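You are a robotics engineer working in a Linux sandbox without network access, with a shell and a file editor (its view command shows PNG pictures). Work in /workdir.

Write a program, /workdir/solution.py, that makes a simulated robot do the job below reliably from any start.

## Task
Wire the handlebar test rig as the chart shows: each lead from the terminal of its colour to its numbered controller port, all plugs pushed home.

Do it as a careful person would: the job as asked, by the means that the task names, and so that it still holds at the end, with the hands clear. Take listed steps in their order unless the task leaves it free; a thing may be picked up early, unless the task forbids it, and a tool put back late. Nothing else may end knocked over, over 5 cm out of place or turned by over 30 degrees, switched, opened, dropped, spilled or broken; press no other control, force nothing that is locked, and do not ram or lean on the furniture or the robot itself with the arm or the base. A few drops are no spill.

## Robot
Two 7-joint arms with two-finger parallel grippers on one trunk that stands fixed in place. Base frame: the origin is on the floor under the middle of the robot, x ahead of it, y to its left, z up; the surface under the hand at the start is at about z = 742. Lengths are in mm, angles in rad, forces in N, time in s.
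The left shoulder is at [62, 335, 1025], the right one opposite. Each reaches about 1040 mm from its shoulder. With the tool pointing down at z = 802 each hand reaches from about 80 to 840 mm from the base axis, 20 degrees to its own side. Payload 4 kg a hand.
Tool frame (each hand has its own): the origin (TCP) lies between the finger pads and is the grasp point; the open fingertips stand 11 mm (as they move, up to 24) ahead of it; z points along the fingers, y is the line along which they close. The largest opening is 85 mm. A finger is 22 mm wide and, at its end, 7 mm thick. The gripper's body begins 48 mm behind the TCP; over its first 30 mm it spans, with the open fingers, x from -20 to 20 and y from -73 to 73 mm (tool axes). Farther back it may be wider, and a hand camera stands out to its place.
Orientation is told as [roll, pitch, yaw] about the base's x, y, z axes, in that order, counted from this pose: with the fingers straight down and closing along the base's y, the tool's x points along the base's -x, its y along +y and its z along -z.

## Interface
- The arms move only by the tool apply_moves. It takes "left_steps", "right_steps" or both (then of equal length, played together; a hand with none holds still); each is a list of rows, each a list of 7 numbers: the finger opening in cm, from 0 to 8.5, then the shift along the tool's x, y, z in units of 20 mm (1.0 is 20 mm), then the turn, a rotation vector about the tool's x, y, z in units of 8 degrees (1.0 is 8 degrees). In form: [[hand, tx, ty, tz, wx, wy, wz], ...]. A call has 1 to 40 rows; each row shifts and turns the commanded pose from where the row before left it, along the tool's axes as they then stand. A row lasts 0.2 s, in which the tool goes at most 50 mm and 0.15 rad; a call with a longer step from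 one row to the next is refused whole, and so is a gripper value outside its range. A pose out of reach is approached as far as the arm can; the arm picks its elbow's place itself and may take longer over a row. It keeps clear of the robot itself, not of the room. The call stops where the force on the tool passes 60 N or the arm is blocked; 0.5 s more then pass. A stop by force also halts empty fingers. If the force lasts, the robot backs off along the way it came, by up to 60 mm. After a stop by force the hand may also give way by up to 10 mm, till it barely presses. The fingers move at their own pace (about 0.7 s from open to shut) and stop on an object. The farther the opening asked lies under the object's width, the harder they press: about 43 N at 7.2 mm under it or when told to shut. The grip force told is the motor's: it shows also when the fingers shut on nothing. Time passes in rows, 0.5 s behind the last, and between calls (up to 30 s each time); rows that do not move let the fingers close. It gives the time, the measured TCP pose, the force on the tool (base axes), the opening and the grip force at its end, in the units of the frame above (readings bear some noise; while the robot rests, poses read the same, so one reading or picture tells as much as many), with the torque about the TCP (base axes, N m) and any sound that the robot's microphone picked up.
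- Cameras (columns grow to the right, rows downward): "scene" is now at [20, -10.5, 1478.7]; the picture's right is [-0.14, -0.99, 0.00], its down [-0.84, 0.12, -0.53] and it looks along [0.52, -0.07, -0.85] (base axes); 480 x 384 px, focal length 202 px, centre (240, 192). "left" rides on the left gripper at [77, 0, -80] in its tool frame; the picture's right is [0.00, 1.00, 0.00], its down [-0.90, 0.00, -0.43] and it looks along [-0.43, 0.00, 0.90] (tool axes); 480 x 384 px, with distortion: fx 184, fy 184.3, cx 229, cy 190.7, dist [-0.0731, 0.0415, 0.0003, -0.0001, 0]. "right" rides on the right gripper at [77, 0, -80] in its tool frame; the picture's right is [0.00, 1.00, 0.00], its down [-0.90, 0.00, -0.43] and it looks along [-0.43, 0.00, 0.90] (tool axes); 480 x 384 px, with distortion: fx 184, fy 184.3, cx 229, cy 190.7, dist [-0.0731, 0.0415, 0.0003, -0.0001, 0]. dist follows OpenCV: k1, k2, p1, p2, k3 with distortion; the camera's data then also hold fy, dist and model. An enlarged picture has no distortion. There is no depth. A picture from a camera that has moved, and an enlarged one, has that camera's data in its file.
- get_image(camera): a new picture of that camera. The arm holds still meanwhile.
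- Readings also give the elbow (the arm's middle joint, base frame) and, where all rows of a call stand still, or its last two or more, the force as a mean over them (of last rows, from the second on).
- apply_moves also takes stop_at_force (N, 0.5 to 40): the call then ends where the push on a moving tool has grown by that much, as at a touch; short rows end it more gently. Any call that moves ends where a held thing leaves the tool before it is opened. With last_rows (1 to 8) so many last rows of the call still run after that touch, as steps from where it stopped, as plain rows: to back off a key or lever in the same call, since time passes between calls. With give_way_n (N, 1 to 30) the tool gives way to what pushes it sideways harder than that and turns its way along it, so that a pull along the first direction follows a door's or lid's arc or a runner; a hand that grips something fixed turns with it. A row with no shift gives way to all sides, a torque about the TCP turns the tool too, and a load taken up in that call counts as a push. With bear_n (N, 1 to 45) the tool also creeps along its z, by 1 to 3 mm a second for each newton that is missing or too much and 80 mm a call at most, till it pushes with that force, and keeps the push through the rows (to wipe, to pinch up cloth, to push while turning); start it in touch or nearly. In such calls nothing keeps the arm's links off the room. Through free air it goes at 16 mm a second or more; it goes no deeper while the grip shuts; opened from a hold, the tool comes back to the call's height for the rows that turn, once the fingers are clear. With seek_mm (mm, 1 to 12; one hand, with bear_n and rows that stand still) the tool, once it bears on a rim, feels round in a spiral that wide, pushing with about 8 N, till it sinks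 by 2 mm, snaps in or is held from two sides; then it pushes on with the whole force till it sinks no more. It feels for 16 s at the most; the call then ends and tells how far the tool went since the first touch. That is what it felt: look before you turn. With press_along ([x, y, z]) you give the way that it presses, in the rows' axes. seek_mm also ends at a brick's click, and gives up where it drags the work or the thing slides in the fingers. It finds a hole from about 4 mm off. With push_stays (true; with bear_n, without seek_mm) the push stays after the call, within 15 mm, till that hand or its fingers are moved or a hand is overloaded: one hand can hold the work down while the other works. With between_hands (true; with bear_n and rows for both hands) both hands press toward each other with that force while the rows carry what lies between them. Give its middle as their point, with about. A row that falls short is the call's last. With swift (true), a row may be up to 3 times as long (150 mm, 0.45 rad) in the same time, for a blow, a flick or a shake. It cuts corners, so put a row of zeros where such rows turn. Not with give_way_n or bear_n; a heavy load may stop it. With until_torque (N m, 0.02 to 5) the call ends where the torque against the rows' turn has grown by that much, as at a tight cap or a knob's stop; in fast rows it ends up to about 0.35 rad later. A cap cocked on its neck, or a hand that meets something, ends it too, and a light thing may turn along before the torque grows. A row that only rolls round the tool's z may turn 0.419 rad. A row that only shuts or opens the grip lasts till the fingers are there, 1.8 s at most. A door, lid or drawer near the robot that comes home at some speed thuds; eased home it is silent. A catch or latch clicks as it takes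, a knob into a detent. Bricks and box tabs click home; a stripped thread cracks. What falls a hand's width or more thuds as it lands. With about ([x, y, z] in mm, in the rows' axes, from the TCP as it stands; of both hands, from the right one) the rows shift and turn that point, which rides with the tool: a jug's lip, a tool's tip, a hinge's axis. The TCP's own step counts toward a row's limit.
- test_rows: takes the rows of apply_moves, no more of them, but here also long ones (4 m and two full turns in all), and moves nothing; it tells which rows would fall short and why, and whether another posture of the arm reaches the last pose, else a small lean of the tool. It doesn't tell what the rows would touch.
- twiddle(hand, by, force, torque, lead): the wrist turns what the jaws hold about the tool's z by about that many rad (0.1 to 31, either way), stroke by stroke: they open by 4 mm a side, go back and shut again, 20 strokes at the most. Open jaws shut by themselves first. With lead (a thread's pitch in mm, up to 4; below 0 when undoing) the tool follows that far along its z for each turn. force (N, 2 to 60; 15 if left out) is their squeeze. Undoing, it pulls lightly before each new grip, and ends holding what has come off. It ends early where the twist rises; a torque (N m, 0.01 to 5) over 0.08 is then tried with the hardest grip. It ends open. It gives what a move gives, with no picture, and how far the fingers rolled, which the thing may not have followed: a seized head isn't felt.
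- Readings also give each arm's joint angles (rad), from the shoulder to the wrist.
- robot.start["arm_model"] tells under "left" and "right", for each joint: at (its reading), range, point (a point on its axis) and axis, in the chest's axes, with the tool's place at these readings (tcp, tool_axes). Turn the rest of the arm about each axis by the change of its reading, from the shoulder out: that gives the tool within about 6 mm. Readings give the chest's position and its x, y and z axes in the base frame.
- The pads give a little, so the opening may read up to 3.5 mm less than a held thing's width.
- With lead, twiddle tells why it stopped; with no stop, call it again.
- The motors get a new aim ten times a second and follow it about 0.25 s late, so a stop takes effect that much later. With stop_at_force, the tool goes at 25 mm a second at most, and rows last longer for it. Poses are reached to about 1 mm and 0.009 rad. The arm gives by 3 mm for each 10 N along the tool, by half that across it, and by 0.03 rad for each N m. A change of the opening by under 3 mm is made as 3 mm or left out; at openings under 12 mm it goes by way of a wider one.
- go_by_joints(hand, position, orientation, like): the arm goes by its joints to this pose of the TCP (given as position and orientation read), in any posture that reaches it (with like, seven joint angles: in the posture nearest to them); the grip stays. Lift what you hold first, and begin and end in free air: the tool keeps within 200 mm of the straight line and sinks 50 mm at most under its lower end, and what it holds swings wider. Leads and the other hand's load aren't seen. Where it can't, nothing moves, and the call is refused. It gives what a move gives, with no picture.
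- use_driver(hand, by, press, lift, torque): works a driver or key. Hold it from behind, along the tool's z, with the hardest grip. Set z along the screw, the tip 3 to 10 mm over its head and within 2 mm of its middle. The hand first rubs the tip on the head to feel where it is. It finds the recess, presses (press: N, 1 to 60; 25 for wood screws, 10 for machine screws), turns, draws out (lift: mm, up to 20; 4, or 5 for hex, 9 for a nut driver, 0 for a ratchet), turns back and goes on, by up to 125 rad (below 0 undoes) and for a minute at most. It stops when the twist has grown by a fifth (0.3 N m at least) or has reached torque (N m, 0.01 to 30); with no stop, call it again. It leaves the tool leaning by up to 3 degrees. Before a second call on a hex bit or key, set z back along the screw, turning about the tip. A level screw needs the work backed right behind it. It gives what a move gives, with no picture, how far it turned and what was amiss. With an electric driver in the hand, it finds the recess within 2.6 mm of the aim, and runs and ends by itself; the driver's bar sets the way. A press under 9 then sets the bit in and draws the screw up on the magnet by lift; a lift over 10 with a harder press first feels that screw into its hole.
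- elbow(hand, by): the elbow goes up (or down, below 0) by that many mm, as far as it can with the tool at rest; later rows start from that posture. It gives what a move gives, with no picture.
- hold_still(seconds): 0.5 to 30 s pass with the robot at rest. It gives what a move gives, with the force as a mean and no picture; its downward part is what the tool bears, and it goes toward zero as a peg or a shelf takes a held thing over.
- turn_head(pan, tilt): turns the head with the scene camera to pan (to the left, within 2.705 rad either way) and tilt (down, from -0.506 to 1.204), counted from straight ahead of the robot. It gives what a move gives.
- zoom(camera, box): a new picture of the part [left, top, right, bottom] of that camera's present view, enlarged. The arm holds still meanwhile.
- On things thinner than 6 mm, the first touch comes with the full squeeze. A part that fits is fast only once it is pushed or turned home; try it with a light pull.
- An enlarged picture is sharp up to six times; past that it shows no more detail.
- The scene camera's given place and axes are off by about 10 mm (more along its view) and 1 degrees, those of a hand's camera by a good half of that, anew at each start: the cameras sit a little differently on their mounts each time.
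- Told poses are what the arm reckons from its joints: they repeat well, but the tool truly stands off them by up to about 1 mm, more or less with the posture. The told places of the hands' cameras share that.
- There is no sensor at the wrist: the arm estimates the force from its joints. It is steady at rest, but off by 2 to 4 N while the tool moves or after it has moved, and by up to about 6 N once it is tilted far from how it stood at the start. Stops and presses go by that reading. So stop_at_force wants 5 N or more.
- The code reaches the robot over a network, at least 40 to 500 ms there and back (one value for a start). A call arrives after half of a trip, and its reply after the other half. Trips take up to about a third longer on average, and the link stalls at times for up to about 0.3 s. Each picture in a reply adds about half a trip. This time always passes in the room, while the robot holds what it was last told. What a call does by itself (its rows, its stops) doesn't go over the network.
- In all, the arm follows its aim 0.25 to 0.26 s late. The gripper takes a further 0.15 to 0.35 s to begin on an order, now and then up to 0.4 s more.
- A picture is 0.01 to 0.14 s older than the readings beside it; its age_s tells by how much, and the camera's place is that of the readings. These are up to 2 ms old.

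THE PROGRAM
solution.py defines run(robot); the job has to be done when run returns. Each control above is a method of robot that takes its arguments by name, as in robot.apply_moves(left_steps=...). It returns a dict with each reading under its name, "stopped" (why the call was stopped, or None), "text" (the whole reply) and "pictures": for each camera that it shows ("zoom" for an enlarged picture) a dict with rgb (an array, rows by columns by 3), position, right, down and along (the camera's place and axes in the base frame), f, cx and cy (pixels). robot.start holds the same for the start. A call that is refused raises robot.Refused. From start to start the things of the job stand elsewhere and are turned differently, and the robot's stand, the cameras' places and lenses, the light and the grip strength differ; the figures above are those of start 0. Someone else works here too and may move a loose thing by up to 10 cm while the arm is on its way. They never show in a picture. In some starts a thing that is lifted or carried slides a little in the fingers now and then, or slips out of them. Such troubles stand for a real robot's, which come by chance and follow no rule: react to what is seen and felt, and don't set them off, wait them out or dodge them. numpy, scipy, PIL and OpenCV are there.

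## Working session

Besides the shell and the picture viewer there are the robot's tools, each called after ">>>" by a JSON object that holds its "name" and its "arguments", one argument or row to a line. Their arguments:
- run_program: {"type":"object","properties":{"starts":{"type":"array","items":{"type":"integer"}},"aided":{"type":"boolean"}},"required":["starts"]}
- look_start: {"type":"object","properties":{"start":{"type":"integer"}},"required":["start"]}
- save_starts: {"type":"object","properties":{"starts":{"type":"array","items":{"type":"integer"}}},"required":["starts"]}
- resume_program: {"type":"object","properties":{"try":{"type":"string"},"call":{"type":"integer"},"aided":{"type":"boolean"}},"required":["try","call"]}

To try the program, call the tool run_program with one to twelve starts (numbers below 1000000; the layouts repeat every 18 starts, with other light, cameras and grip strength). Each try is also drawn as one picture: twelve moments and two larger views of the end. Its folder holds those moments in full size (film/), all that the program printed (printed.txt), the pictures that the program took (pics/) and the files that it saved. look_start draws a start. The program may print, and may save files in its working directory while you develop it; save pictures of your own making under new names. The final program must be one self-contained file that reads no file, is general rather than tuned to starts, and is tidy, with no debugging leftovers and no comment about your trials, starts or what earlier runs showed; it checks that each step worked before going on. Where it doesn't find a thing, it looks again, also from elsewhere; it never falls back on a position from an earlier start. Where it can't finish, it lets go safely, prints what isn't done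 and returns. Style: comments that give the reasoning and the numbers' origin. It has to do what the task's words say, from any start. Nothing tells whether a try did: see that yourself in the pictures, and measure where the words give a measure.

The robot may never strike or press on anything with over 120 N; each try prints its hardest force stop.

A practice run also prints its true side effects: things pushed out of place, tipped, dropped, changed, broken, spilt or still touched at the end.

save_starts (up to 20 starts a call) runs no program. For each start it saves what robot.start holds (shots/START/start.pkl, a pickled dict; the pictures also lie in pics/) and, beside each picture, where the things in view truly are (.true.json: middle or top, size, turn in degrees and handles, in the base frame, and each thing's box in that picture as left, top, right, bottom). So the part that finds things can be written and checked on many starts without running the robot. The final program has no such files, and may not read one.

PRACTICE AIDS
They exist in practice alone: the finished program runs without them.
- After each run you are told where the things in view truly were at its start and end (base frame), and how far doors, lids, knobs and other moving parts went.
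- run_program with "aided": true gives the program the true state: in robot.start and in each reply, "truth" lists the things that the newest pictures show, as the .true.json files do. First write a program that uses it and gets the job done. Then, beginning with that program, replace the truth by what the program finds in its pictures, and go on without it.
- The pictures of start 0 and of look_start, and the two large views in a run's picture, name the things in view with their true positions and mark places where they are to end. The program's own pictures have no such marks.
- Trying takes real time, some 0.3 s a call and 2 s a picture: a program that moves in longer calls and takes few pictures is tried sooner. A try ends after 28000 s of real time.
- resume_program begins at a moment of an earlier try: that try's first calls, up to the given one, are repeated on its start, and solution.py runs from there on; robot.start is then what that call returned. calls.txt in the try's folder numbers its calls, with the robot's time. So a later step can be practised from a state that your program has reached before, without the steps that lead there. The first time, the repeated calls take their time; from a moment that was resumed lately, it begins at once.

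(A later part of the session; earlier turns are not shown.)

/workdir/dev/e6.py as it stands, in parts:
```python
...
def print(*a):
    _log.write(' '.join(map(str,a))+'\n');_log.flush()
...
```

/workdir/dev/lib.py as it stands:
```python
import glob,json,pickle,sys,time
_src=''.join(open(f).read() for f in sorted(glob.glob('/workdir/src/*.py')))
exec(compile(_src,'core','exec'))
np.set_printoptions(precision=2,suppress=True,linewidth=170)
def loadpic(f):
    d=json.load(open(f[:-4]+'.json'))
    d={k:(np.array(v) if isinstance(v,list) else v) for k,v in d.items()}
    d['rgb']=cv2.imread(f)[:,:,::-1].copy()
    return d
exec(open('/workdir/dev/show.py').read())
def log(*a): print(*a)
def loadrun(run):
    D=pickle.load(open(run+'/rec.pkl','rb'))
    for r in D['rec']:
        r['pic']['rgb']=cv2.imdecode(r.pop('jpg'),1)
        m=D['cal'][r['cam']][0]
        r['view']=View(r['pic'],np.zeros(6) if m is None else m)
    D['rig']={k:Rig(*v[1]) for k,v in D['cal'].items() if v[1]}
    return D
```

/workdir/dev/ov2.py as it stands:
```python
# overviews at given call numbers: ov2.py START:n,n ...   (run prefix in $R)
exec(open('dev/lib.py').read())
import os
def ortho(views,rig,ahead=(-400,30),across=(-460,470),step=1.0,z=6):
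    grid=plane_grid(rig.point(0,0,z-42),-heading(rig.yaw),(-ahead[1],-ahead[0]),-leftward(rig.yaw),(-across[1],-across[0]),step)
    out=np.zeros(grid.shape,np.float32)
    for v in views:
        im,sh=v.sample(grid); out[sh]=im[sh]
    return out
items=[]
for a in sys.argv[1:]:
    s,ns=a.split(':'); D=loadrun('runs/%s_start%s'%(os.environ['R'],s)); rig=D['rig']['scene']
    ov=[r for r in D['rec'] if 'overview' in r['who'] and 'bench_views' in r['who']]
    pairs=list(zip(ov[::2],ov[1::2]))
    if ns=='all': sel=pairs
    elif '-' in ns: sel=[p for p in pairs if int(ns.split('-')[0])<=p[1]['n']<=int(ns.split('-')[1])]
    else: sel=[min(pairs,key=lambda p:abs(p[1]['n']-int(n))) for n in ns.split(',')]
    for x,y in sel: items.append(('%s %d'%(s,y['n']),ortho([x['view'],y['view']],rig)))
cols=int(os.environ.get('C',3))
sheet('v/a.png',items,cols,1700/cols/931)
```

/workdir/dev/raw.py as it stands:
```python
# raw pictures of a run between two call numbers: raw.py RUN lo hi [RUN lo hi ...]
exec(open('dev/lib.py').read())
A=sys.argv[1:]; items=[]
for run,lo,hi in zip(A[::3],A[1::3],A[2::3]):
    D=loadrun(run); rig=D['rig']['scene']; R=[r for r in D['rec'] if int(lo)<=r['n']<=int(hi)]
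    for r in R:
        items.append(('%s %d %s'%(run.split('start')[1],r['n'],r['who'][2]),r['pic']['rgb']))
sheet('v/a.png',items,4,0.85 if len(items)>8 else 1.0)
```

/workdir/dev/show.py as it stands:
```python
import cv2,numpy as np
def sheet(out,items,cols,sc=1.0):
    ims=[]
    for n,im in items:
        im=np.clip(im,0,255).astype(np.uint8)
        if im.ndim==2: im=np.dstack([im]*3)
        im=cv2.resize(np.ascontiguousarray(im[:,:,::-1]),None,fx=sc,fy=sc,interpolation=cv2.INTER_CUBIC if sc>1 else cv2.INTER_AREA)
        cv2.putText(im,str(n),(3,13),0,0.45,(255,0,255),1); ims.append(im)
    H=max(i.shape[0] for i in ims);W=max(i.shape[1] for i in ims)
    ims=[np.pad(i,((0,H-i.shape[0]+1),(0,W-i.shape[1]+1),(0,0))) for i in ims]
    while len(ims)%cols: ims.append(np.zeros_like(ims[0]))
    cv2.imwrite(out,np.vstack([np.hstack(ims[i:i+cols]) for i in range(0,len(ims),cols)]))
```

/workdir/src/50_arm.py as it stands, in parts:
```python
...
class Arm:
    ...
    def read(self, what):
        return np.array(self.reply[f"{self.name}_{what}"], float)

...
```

```bash
cd /workdir && python3 dev/lg2.py runs/023_* | sed -E 's/SHORT[^(]*\(row [0-9]+: /SHORT(/g; s/ from\[/[/g; s/yellow yellow.*yellow 5 [LR] [0-9]+[^;]*;//' | cut -c1-1500
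```

```text
# runs/023_start140
10 SHORT(joint 4 at its end (1  ; 38  90 green 4 R 0 ; 91 SHORT(joint 4 at its end (1 i[-111 267] 22 ; 115 green green L 0[-137 335] 76 ; 141 white white L 0[-39 107] -2 ; 175 white 3 R 0[-242 65] -81 ; 201 blue blue R 0[-136 83] -6 ; brush [-0 -2] 0 ; back out ; 240 blue 2 R 0[-232 119] 76 ; 266 red red R 35[-119 -172] -21 ; 297 STOP stopped in row 2 (right hand): the arm was blocked; the commanded pose ; seek 7 None No ; seek 61 None N ; 320 INSPECT red None ; 326 search red [-2 224] 87 1 ; 326 tow red R 0 [-259 11] [-0 -120 0] ; 344 search red [-3 199] 101 2 ; 344 red red R 35[-286 -148] -121 ; brush [3 5] 0 ; back out ; 384 red 1 R 0[-218 -65] -81 ; brush [-5 -0] 0 ; back out ; 407 SHORT(joint 4 at its end (1 ; 410 SHORT(joint 4 at its end (1 ; seek 0 None No ; !! 413 red the plug sits badly in the fingers
425 red 1 R 0[-145 32] -53 ; brush [-3 4] 0 ; back out ; 454 SHORT(joint 4 at its end (1
# runs/023_start142
37  back out ; 90 white white L 0[-61 52] -10 ; 116 white 3 R 0[-77 -18] -54 ; 141 blue blue R 0[-157 106] -32 ; brush [0 0] 1 ; back out ; 181 blue 2 L 0[-240 46] 72 ; 207 green 4 L 0[-93 334] 13 ; brush [0 0] 0 ; back out ; 244 SHORT(joint 4 at its end (1 ; 247 green green L 0[-258 313] 92 ; 272 red red R 35[-58 -189] -17 ; 303 STOP stopped in row 2 (right hand): the arm was blocked; the commanded pose ; 306 STOP stopped in row 2 (right hand): it sank and bears again, or is held fro ; seek 9 snap st ; 310 SHORT(joint 4 at its end (1 ; 313 red 1 R 0[-294 -67] -105 ; brush [0 2] 1 ; back out ; 342 SHORT(joint 4 at its end (1
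# runs/023_start143
37  88 white white L 0[-66 103] -18 ; 114 white 3 L 0[-90 34] -49 ; 140 blue blue R 0[-144 146] -17 ; brush [-17 -6] 0 ; back out ; 180 blue 2 L 0[-229 43] 72 ; 206 green 4 L 0[-163 333] 77 ; 238 SHORT(joint 4 at its end (1 ; 241 green green L 0[-265 321] 100 ; 267 red red R 35[-108 -296] -4 ; 306 search red [-396 175] 82 0 ; 306 tow red L 0 [-300 197] [103 -60 0] ; 323 search red [-397 150] 85 0 ; 323 tow red L 0 [-302 174] [12 -48 0] ; 340 search red [-398 122] 87 0 ; 340 tow red L 0 [-316 140] [25 -43 0] ; 357 search red [-398 88] 92 0 ; 357 tow red L 0 [-321 113] [35 -35 0] ; 375 search red [-398 78] 93 0 ; 375 tow red L 0 [-290 108] [0 50 0] ; 392 search red [-398 136] 87 0 ; 392 tow red L 0 [-300 156] [12 -48 0] ; 410 search red [-398 99] 91 0 ; 410 tow red L 0 [-304 126] [35 -35 0] ; 427 search red [-398 91] 92 0 ; 427 tow red L 0 [-276 123] [0 50 0] ; 444 search red [-398 141] 87 0 ; 444 tow red L 0 [-290 172] [12 -48 0] ; 462 search red [-398 122] 88 0 ; 462 tow red L 0 [-289 154] [25 -43 0] ; 479 search red [-397 115] 89 0 ; 479 tow red L 0 [-272 147] [25 -43 0] ; 496 search red [-398 115] 88 0 ; 496 tow red L 0 [-262 151] [35 -35 0] ; 514 search red [-398 125] 87 0 ; 514 tow red L 0 [-245 154] [-20 77 0] ; 531 search red [-399 190] 84 0 ; 531 tow red L 0 [-309 220] [115 31 0] ; 548 search red [-399 213] 82 0 ; 548 tow red L 0 [-248 226] [60 -103 0] ; 565 search red [-397 164] 83 0 ; 565 tow red L 0 [-287 195] [12 -48 0] ; 583 search red [-397 141] 86 0 ; 583 tow re
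649 search red [-396 230] 81 0 ; 649 tow red L 0 [-317 258] [60 -103 0] ; 667 search red [-398 150] 87 0 ; 667 tow red L 0 [-249 194] [12 -48 0] ; !! 672 red the fingers did not close on the cord
682 search red [-399 153] 85 0 ; 682 tow red L 0 [-277 194] [0 50 0] ; 699 search red [-398 195] 86 0 ; 699 tow red L 0 [-294 232] [103 60 0] ; 712 red 1 R 0[-324 285] -131 ; brush [8 0] 0 ; back out ; 741 SHORT(joint 4 at its end (1
# runs/023_start144
11 SHORT(joint 4 at its end (1  ; 40  92 white white R 20[-63 -25] -8 ; 123 SHORT(joint 4 at its end (1 ; 126 white 3 R 0[-244 16] -93 ; 151 blue blue R 0[-70 158] 2 ; 185 blue 2 R 0[-242 70] 78 ; 211 green 4 R 0[-167 255] -8 ; 246 green green L 0[-224 235] 74 ; 272 red red R 20[-70 -180] -19 ; brush [0 0] 0 ; 312 red 1 R 0[-218 -67] -81 ; brush [-8 -1] 0 ; back out
# runs/023_start145
37  88 white white L 0[-54 101] 6 ; 114 white 3 L 20 ; 115 SHORT(joint 7 at its end (1 i[-46 29] -43 ; 140 green 4 R 0 ; 141 SHORT(joint 4 at its end ([-165 238] 13 ; brush [-5 -16] -0 ; back out ; 177 SHORT(joint 4 at its end (1 ; 181 green green L 0[-246 231] 66 ; brush [-1 -2] 0 ; back out ; 212 blue blue L 35[-84 173] 12 ; brush [0 0] 0 ; 251 blue 2 L 0[-252 172] 102 ; 273 SHORT(joint 4 at its end (1 ; 276 red red L 0 ; 277 SHORT(joint 4 at its end (1 i[-155 -158] -14 ; brush [0 0] 0 ; 314 red 1 L 0[-268 -24] -86
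# runs/023_start146
38  89 white white L 0[-99 55] 29 ; 123 white 3 R 0[-251 99] -100 ; brush [0 18] -0 ; back out ; seek 11 None N ; 170 blue blue R 0[-162 107] 4 ; back out ; 196 blue 2 L 0[-167 178] 73 ; brush [0 0] 0 ; 227 green 4 L 20[-68 248] -1 ; 262 green green L 0[-263 272] 92 ; 289 red red R 35[-78 -272] -12 ; 323 red 1 R 0[-310 -86] -110 ; brush [1 2] -0 ; back out
# runs/023_start147
11 SHORT(joint 4 at its end (1  ; 40  91 white white L 0[-86 52] 26 ; 126 white 3 R 0[-228 47] -56 ; brush [0 -10] 0 ; high 13 ; !! 136 white the fingers came down on something
142 white 3 R 0[-221 65] -94 ; brush [-2 6] 0 ; back out ; 174 blue blue R 0[-43 138] 29 ; 207 blue 2 R 0[-246 103] 77 ; 233 green 4 R 0 ; 234 SHORT(joint 4 at its end (1 i[-118 362] 4 ; 268 green green L 0[-215 277] 81 ; 294 red red R 20[-119 -178] -9 ; 328 red 1 R 0[-305 -31] -99 ; brush [0 0] 0
# runs/023_start148
38  90 white white L 0[-54 73] -31 ; 116 white 3 R 0[-93 13] -49 ; 141 blue blue R 0[-163 123] -22 ; brush [0 0] -0 ; back out ; 182 blue 2 R 0[-265 51] 71 ; 208 green 4 R 0[-186 267] -22 ; 233 green green L 0[-158 333] 78 ; 260 red red R 20[-62 -207] 10 ; 293 red 1 R 0[-304 -73] -111 ; brush [0 0] 0
# runs/023_start149
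39  91 white white L 0[-90 64] 5 ; 117 white 3 R 0[-88 -9] -45 ; 143 blue blue R 0 ; 144 SHORT(joint 4 at its end (1 i[-48 169] 30 ; 178 blue 2 L 0[-240 135] 79 ; 206 green 4 L 20[-88 282] -17 ; brush [11 -13] -0 ; !! 219 green the plug is not cleanly in the fingers
225 green 4 L 20[-88 282] -19 ; brush [14 -5] -0 ; !stop@240 [-56 281 132] [1 -3 -8] ; !! 241 green the hand was stopped on its way
253 tow green L 0 [-214 323] [-69 40 0] ; 266 green 4 L 20[-131 352] -8 ; 301 green green L 0[-268 302] 94 ; 327 red red R 35[-47 -292] -8 ; 361 red 1 R 0[-303 -91] -113
# runs/023_start150
39  91 white white L 0[-64 54] -25 ; 117 white 3 L 0[-92 -9] -57 ; 143 blue blue R 0[-145 114] -13 ; brush [-3 -2] 0 ; back out ; 183 blue 2 L 0[-198 108] 69 ; 209 green 4 L 0[-122 319] -16 ; 243 green green L 0[-275 266] 92 ; 269 red red L 0[-150 -151] -8 ; brush [0 0] 0 ; back out ; 309 red 1 L 0[-292 12] -80
# runs/023_start151
39  90 white white L 0[-94 44] -19 ; 115 white 3 R 0[-117 -24] -72 ; 141 blue blue R 0[-93 205] -5 ; 176 blue 2 L 0[-224 125] 77 ; 202 green 4 R 0[-152 246] 2 ; back out ; 228 green green L 0[-157 318] 72 ; 255 red red R 20[-71 -166] 10 ; brush [1 -5] -0 ; back out ; 292 SHORT(joint 4 at its end (1 ; 295 red 1 R 0[-287 -83] -109
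# runs/023_start41
38  91 white white L 0[-91 62] 4 ; 116 white 3 R 0[-87 -9] -45 ; 142 blue blue R 0 ; 143 SHORT(joint 4 at its end (1 i[-48 168] 30 ; 176 blue 2 L 0[-240 134] 77 ; 199 SHORT(joint 4 at its end (1 ; 202 green 4 L 20[-65 349] -20 ; brush [0 0] 0 ; back out ; 242 green green L 0[-278 277] 96 ; 268 red red R 20[-48 -292] -6 ; 301 SHORT(joint 4 at its end (1 ; 309 search red [-397 179] 81 0 ; 309 tow red L 0 [-300 196] [12 -48 0] ; 326 search red [-399 148] 86 0 ; 326 tow red L 0 [-317 165] [25 -43 0] ; 343 search red [-399 119] 89 0 ; 343 tow red L 0 [-317 135] [25 -43 0] ; 361 search red [-399 97] 90 0 ; 361 tow red L 0 [-315 114] [103 -60 0] ; 378 search red [-399 76] 90 0 ; 378 tow red L 0 [-288 105] [0 50 0] ; 395 search red [-399 129] 88 0 ; 395 tow red L 0 [-302 147] [25 -43 0] ; 412 search red [-397 115] 88 0 ; 412 tow red L 0 [-299 132] [25 -43 0] ; 430 search red [-397 99] 89 0 ; 430 tow red L 0 [-269 126] [84 -84 0] ; 447 search red [-399 82] 89 0 ; 447 tow red L 0 [-259 116] [0 50 0] ; 464 search red [-397 131] 85 0 ; 464 tow red L 0 [-286 152] [25 -43 0] ; 481 search red [-396 126] 86 0 ; 481 tow red L 0 [-267 143] [25 -43 0] ; 499 search red [-398 115] 86 0 ; 499 tow red L 0 [-258 149] [25 -43 0] ; 516 search red [-397 122] 85 0 ; 516 tow red L 0 [-242 154] [25 -43 0] ; 533 search red [-397 129] 85 0 ; 533 tow red L 0 [-226 160] [25 -43 0] ; 551 search red [-397 135] 84 0 ; 551 tow red L 0 [-210 168] [-12 48 0] ; 568 search red [-397 147] 84 0 ; 568 tow red L 0 [-301 
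```

```bash
cd /workdir && R=023 C=4 python3 dev/ov2.py 41:200-440 143:270-760
```

```text
(no output)
```

View /workdir/v/a.png

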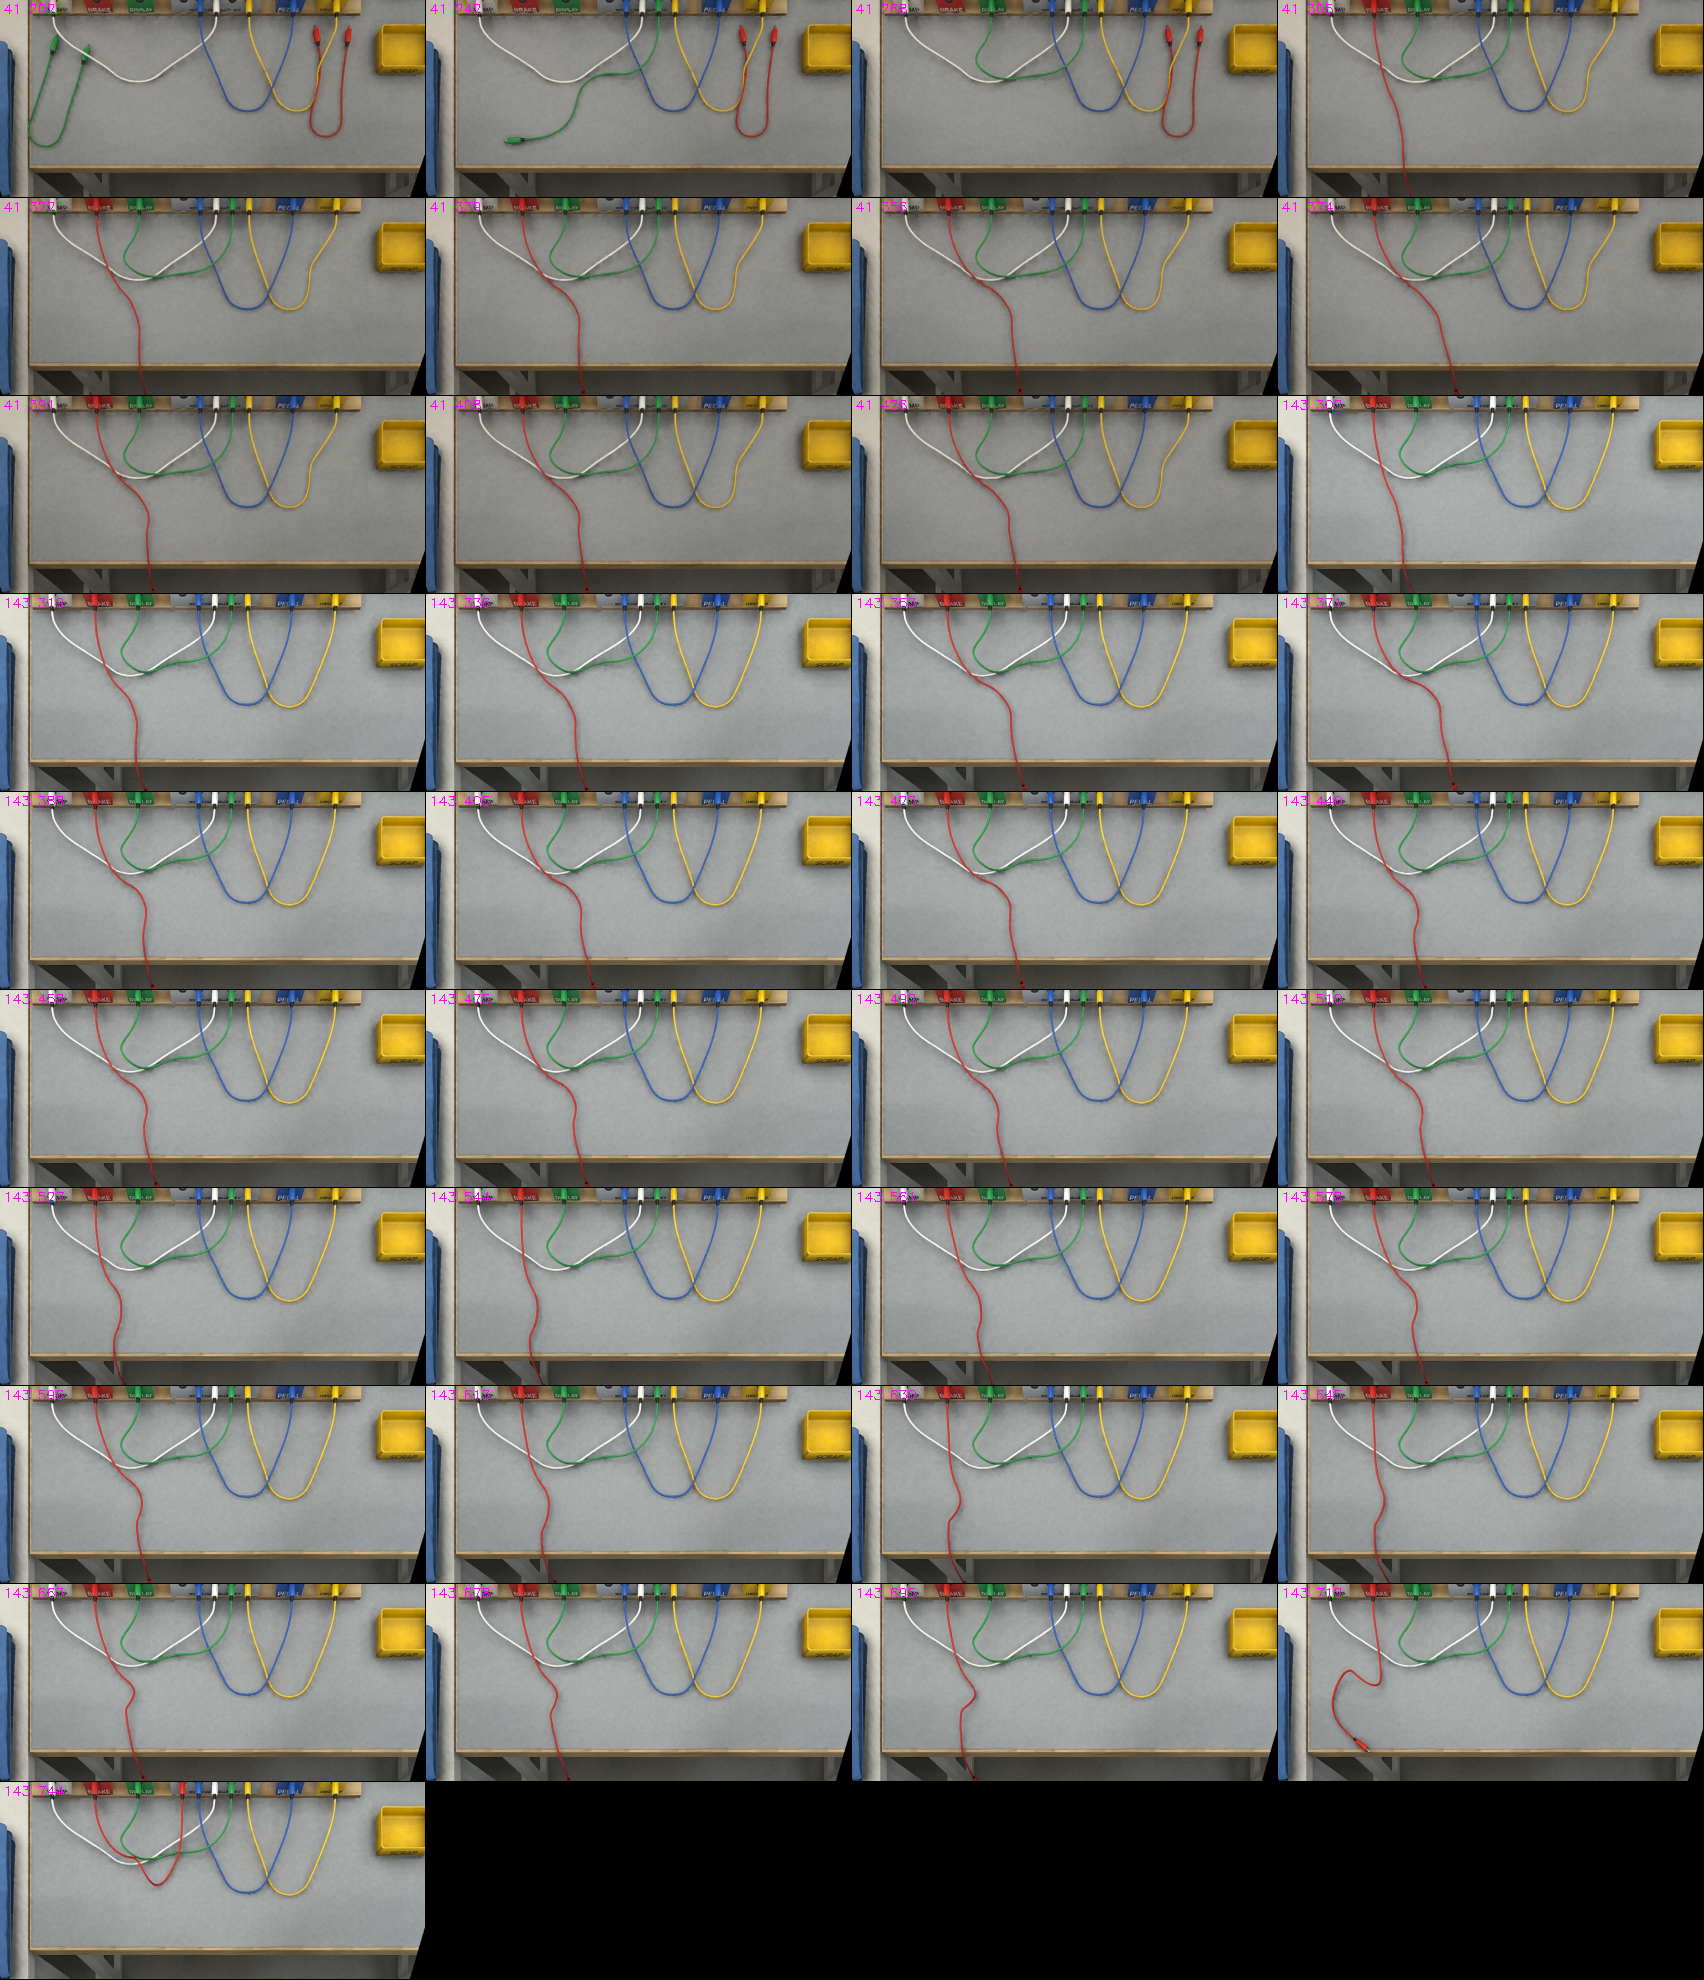

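```bash
cd /workdir && python3 dev/lg.py runs/023_start140 | sed -n '/^\[266\] red/,$p' | grep -v loose | cut -c1-900; python3 dev/lg.py runs/023_start142 | sed -n '/^\[272\] red/,$p' | grep -v loose| cut -c1-900; python3 dev/lg.py runs/023_start146 | grep seek | cut -c1-700; python3 - <<'E'
exec(open('dev/lib.py').read())
def show(run,lo,hi):
    D=loadrun(run); print(run)
    for r in D['rec']:
        if lo<=r['n']<=hi and r['who'][2]!='overview':
            s=r['state']; h='left' if abs(s['left_position'][1]-430)+abs(s['left_position'][0]-430)>10 else 'right'
            print(r['n'],r['who'][1][:8],h[0],np.round(s[h+'_position']),np.round(s[h+'_orientation'],2),np.round(s[h+'_joint angles'],1),np.round(s[h+'_wrist_force']))
show('runs/023_start140',284,316); show('runs/023_start142',290,308)
E
python3 dev/raw.py runs/023_start140 285 326 runs/023_start140 398 414
```

```text
[266] red red right 35 |spot [-270. -40. -36.] |out [array([-125. , -172.49, 458. ])] |[-119.3 -172.39] -21.02 1 |grip 1.16 12.0 |h [-0.63 1.8 ] -0.59 miss 0.31 |h [0.24 0.28] -0.14 miss 0.63 |push 1.9@6 4.0@11 4.8@17 6.0@22 6.5@27 6.7@29 6.6@30 6.6@32
[297] STOP stopped in row 2 (right hand): the arm was blocked; the commanded pose is now the measured one |push 6.8@4 |h [1.04 -1.4 ] -10.70 miss 0.07 |seek 7.09 None None |h [1.01 -1.47] -10.81 miss 0.11 |h [0.44 0.27] 14.78 miss 1.53 |push -1.3@21 |h [0.38 0.59] 14.77 miss 1.94 |seek 61.73 None None |h [-0.3 1.15] 14.26 miss 1.16
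[320] INSPECT red None
[326] === search red [-2.95 224.75 -36. ] 87 1
[326] === tow red right 0 [-259.57 11.92 -36. ] [-0. -120. 0.] |cord 0.96 2.8
[344] === search red [-3.24 199.91 -36. ] 101 2
[344] red red right 35 |spot [-160. -60. -36.] |out [array([-125. , -145.95, 458. ])] |[-286.95 -148.03] -121.79 1 |brush [3.16 5.1 ] 0.46 |grip 1.16 12.0 |h [-2.42 2.43] -1.88 miss 0.30 |back out |h [-0.57 0.95] -0.73 miss 0.19 |push 2.6@7 4.2@13 5.4@18 9.3@18! 10.5@24
[384] red 1 right 0 |out [] |[-218.71 -65.11] -81.79 1 |brush [-5.94 -0.86] 0.16 |grip 4.36 12.0 |h [2.29 -0.9 ] -10.89 miss 0.18 |back out |h [1.89 -0.52] -11.26 miss 0.22 |push 2.5@6 3.6@11 |SHORT 3.8@11 |h [2.09 -1.05] -11.54 miss 0.17 |SHORT |seek 0.87 None None |h [1.93 -0.66] -11.17 miss 0.41 |h [2.13 -0.49] -11.40 miss 0.37 |[413] TROUBLE red the plug sits badly in the fingers
[425] red 1 right 0 |out [] |[-145.68 32.63] -53.02 1 |brush [-3.61 4.79] 0.16 |grip 1.26 12.0 |h [1.52 -1.04] -5.31 miss 0.19 |back out |h [1.87 -1.74] -4.70 miss 0.68 |push 2.1@8 3.6@13 5.1@21 9.3@25! 9.5@32 |SHORT
[272] red red right 35 |spot [-270. -50. -36.] |out [array([-125. , -190.07, 458. ])] |[-58.69 -189.96] -17.19 1 |grip 2.79 12.0 |h [-0.75 1.47] -0.54 miss 0.29 |h [-0.42 1.13] -0.90 miss 1.47 |push 1.9@8 3.7@11 4.9@15 5.2@20 5.6@25 5.6@28 5.9@30 6.0@31
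[303] STOP stopped in row 2 (right hand): the arm was blocked; the commanded pose is now the measured one |push 6.0@3 |h [1.07 -1.73] -14.21 miss 0.26
[306] STOP stopped in row 2 (right hand): it sank and bears again, or is held from two sides; the commanded pose is now the measured one |seek 9.23 snap stopped in row 2 (right hand): it sank and bears again, or is held from two sides; the commanded pose is now the measured one |SHORT
[313] red 1 right 0 |out [] |[-294.26 -67.14] -105.79 1 |brush [0.82 2.89] 1.79 |grip 2.39 12.0 |h [-4. 1.17] -13.52 miss 1.50 own 0.91 |back out |h [-1.25 1.06] -1.19 miss 0.19 |push 1.9@10 3.5@16 4.4@22 9.5@22! 10.2@30 |SHORT
[123] white 3 right 0 |out [] |[-251.74 99.21] -100.77 0.98 |brush [0.42 18.24] -0.51 |grip 4.69 12.0 |h [0.5 -13.54] 11.61 miss 3.75 |back out |h [-9.24 -3.69] 4.31 miss 0.54 |push 2.3@4 4.0@10 5.4@15 6.3@22 6.8@28 7.5@32 7.9@34 9.3@35 11.3@36 |h [-4.39 -6.98] -8.07 miss 0.63 |seek 11.67 None None |h [-4.17 -5.76] -1.39 miss 0.46 |h [-4.48 -5.3 ] 3.20 miss 0.24 |push 4.7@15 7.3@18 9.8@22! 10.3@30
runs/023_start140
287 look_in_ r [637. 128. 798.] [0.61 0.   0.  ] [ 0.1  1.3 -1.   1.   0.5  0.8  2.4] [-2. -3. -1.]
298 look_in_ r [667. 130. 797.] [0.59 0.07 0.06] [ 0.2  1.4 -1.   0.6  0.5  1.1  2.6] [-4. -3.  1.]
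301 look_in_ r [668. 130. 797.] [0.61 0.1  0.06] [ 0.2  1.4 -1.   0.6  0.5  1.2  2.6] [ -6.  -1. -10.]
303 look_in_ r [644. 129. 817.] [ 0.62 -0.02 -0.  ] [ 0.1  1.3 -1.   1.   0.5  0.8  2.5] [-2. -1. -3.]
306 look_in_ r [653. 132. 814.] [ 0.63 -0.22 -0.14] [ 0.2  1.1 -0.8  1.3  0.6  0.4  2.2] [-21.  -6.   2.]
309 look_in_ r [716. 132. 850.] [ 0.61 -0.24 -0.13] [ 0.2  1.2 -0.9  1.   0.6  0.6  2.3] [-10.  -3.   0.]
runs/023_start142
293 look_in_ r [591. 228. 798.] [ 0.61  0.   -0.01] [ 0.3  1.3 -0.9  0.9  0.5  0.8  2.3] [ 0.  3. -1.]
304 look_in_ r [618. 231. 798.] [0.58 0.08 0.06] [ 0.4  1.4 -1.   0.5  0.5  1.1  2.5] [-3. -1.  1.]
```

View /workdir/v/a.png

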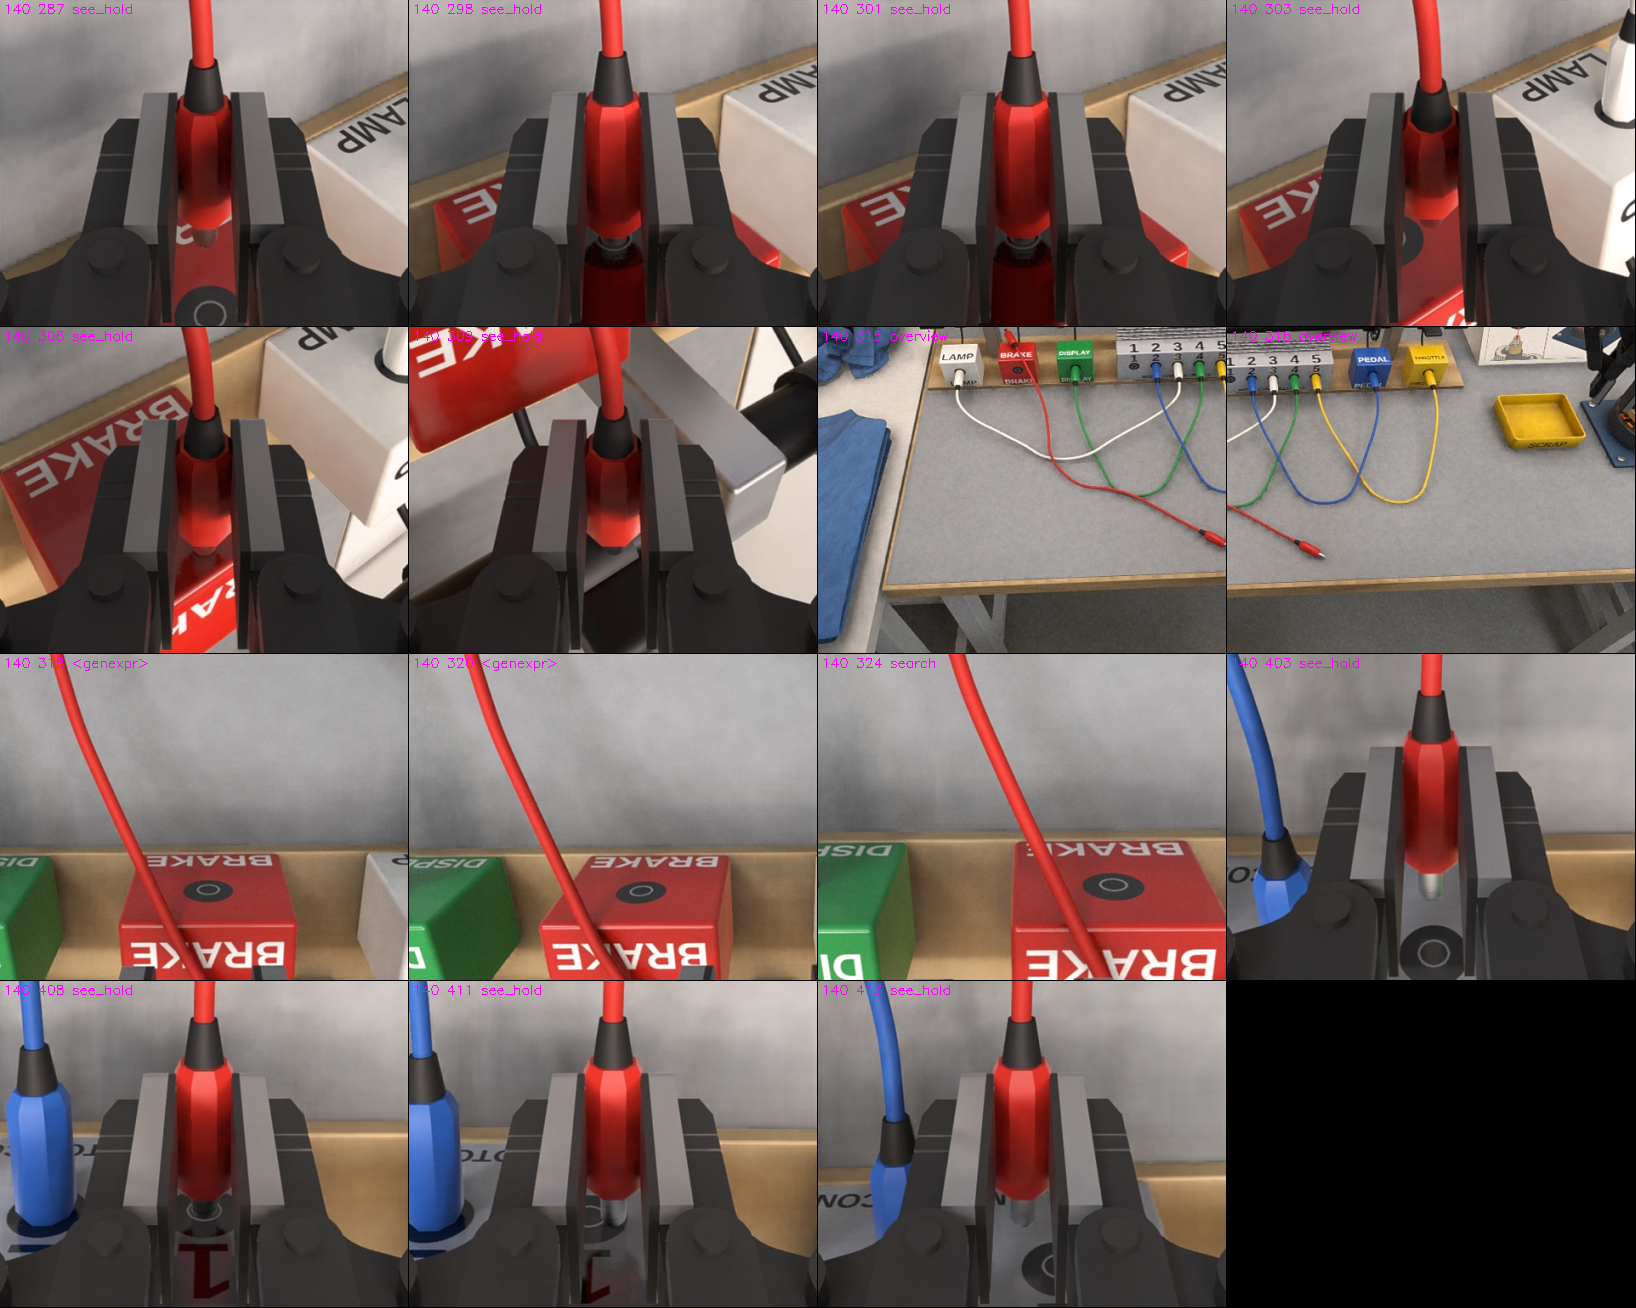

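```bash
cd /workdir && wc -l src/*.py && cat src/10_head.py src/20_view.py
```

```text
   98 src/10_head.py
   86 src/20_view.py
  144 src/30_rig.py
  248 src/40_leads.py
  223 src/50_arm.py
  294 src/60_hand.py
  403 src/70_job.py
 1496 total
"""Wires the handlebar test rig as its chart shows.

The head camera finds the rig and reads the chart. All three cameras are then calibrated on the
rig's ten sockets, whose spacing is known. After that one step is repeated: look at the whole
bench, check the plugs that are in, and take the next loose plug to its socket. Each plug is
found again from close above before it is gripped, and measured between the fingers before it
is pushed in. Every step starts from fresh pictures, so a plug that slips or a lead that someone
moves is simply found again.

Lengths are in mm, angles in rad, forces in N. The sizes of rig, bench and leads were measured
in the cameras' pictures; those of the robot come from its description.
"""
import itertools
from collections import Counter
from contextlib import suppress
from dataclasses import dataclass

import cv2
import numpy as np
from scipy import ndimage
from scipy.optimize import least_squares
from scipy.spatial.transform import Rotation

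SIDE = {"left": 1, "right": -1}
UP = np.array([0.0, 0.0, 1.0])
BENCH_GUESS = 742.0         # the height given for the surface; only the first search uses it

# The sockets stand in one level row on the rig's front; this is how far each is left of port 3.
TERMINALS = {"white": 340.0, "red": 250.0, "green": 160.0, "blue": -160.0, "yellow": -250.0}
PORTS = {1: 68.0, 2: 34.0, 3: 0.0, 4: -34.0, 5: -68.0}
SOCKETS = {**TERMINALS, **PORTS}
COLOURS = tuple(TERMINALS)
SOCKET_HEIGHT = 42.0        # above the bench
SOCKET_RADIUS = 8.0         # of the dark disc round the hole

# A plug, along its axis from the middle of its body: steel pin, coloured body, black boot, cord.
PIN_TIP, BODY_FRONT, BODY_REAR, BOOT_END = 24.0, 14.0, -14.5, -24.0
PLUG_RADIUS = 6.0
HOME = PIN_TIP - BODY_FRONT     # how deep the pin is in when the body meets the socket
CORD_LENGTH = 420.0


class Trouble(Exception):
    """A step did not work out."""


class Missing(Trouble):
    """A closer look shows no plug where one seemed to lie."""

    def __init__(self, place):
        super().__init__("the plug is not where it seemed to be")
        self.place = place


class Snagged(Trouble):
    """Something held the hand back, and it has returned to where that move began."""


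def heading(yaw):
    return np.array([np.cos(yaw), np.sin(yaw), 0.0])


def leftward(yaw):
    return np.array([-np.sin(yaw), np.cos(yaw), 0.0])


def bearing(vector):
    return np.arctan2(vector[1], vector[0])


def wrap(angle):
    return (angle + np.pi) % (2 * np.pi) - np.pi


def apart(a, b):
    """The distance between points as seen from above."""
    return np.linalg.norm(a[..., :2] - b[..., :2], axis=-1)


@dataclass
class Rig:
    """Where the rig stands: the mouth of port 3, and the way that plugs go in.
    Its own coordinates are (inward, left, up); the leads lie at negative `inward`."""
    origin: np.ndarray
    yaw: float

    def point(self, inward, left, up=0.0):
        return self.origin + inward * heading(self.yaw) + left * leftward(self.yaw) + up * UP

    def socket(self, name):
        return self.point(0.0, SOCKETS[name])

    def local(self, points):
        return (points - self.origin) @ np.array([heading(self.yaw), leftward(self.yaw), UP]).T

    @property
    def bench(self):
        return self.origin[2] - SOCKET_HEIGHT


# ---------------------------------------------------------------- pictures

class View:
    """A picture with its camera. `mount` corrects the told place: a shift and a rotation
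    vector, both in the camera's own axes, so that it holds wherever the camera goes."""

    def __init__(self, picture, mount=np.zeros(6)):
        self.picture = picture
        self.rgb = picture["rgb"]
        told = np.array([picture["right"], picture["down"], picture["along"]], float)
        self.position = picture["position"] + mount[:3] @ told
        self.axes = Rotation.from_rotvec(mount[3:]).as_matrix() @ told
        self.focal = np.array([picture["f"], picture.get("fy", picture["f"])])
        self.centre = np.array([picture["cx"], picture["cy"]])
        self.dist = np.array(picture.get("dist", np.zeros(5)), float)

    def project(self, points):
        """Pixels of points in the room, by OpenCV's lens model."""
        local = (points - self.position) @ self.axes.T
        depth = np.maximum(local[..., 2], 1e-3)
        x, y = local[..., 0] / depth, local[..., 1] / depth
        k1, k2, p1, p2, k3 = self.dist
        r2 = x * x + y * y
        radial = 1 + r2 * (k1 + r2 * (k2 + r2 * k3))
        bent = np.stack([x * radial + 2 * p1 * x * y + p2 * (r2 + 2 * x * x),
                         y * radial + 2 * p2 * x * y + p1 * (r2 + 2 * y * y)], -1)
        return bent * self.focal + self.centre

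    def onto_level(self, points, z):
        """Where the lines of sight through these points meet the level z."""
        sight = points - self.position
        return self.position + sight * (z - self.position[2]) / sight[..., 2:]

    def sample(self, grid):
        """The picture at a grid of points in the room, and which of them it shows."""
        pixels = np.clip(self.project(grid) - 0.5, -1e4, 1e4).astype(np.float32)    # centres lie at halves
        rows, columns = self.rgb.shape[:2]
        shown = ((pixels >= 0) & (pixels <= [columns - 1, rows - 1])).all(-1)
        image = cv2.remap(self.rgb, pixels, None, cv2.INTER_LINEAR, borderMode=cv2.BORDER_REPLICATE)
        return image.astype(np.float32), shown

    def zoom_box(self, points):
        """The smallest box of the picture's shape that holds the points; six times at the most."""
        pixels = self.project(np.reshape(points, (-1, 3)))
        size = np.array(self.rgb.shape[1::-1], float)
        half = size * np.clip((np.ptp(pixels, axis=0) / size).max(), 1 / 6, 1) / 2
        middle = np.clip((pixels.min(0) + pixels.max(0)) / 2, half, size - half)
        return [int(round(v)) for v in (*(middle - half), *(middle + half))]


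def plane_grid(origin, row_axis, row_span, column_axis, column_span, step):
    rows = np.arange(row_span[0], row_span[1] + step / 2, step)
    columns = np.arange(column_span[0], column_span[1] + step / 2, step)
    return origin + rows[:, None, None] * row_axis + columns[None, :, None] * column_axis


def ramp(value, low, high):
    """A soft threshold: 0 at `low`, 1 at `high`."""
    return np.clip((value - low) / (high - low), 0.0, 1.0).astype(np.float32)


def balanced(image, where):
    """Takes out the colour cast: bench, wall and chart are grey, and they fill most of a view."""
    pixels = image[where]
    top = pixels.max(-1)
    grey = pixels[(top > 50) & (top < 250) & (pixels.min(-1) > 0.6 * top)]
    if len(grey) < 50:
        return image
    cast = np.median(grey / grey.mean(-1, keepdims=True), axis=0)
    return image / cast.astype(np.float32)


def hues(image):
    """How surely (0 to 1) each pixel has each of the four strong colours. All tests are shares
    of the brightest channel, so that shadows don't matter; the 12 keeps grain in the black
    parts out. Each ramp lies between the grey bench and the lead's own colour."""
    red, green, blue = np.moveaxis(image, -1, 0)
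    top = image.max(-1) + 12.0
    return {
        "red": ramp((red - np.maximum(green, blue)) / top, 0.15, 0.40) * ramp(green / top, 0.65, 0.5),
        "yellow": ramp((np.minimum(red, green) - blue) / top, 0.20, 0.45) * ramp(green / top, 0.45, 0.6),
        "green": ramp((green - np.maximum(red, blue)) / top, 0.08, 0.25),
        "blue": ramp((blue - np.maximum(red, green)) / top, 0.10, 0.28),
    }
```

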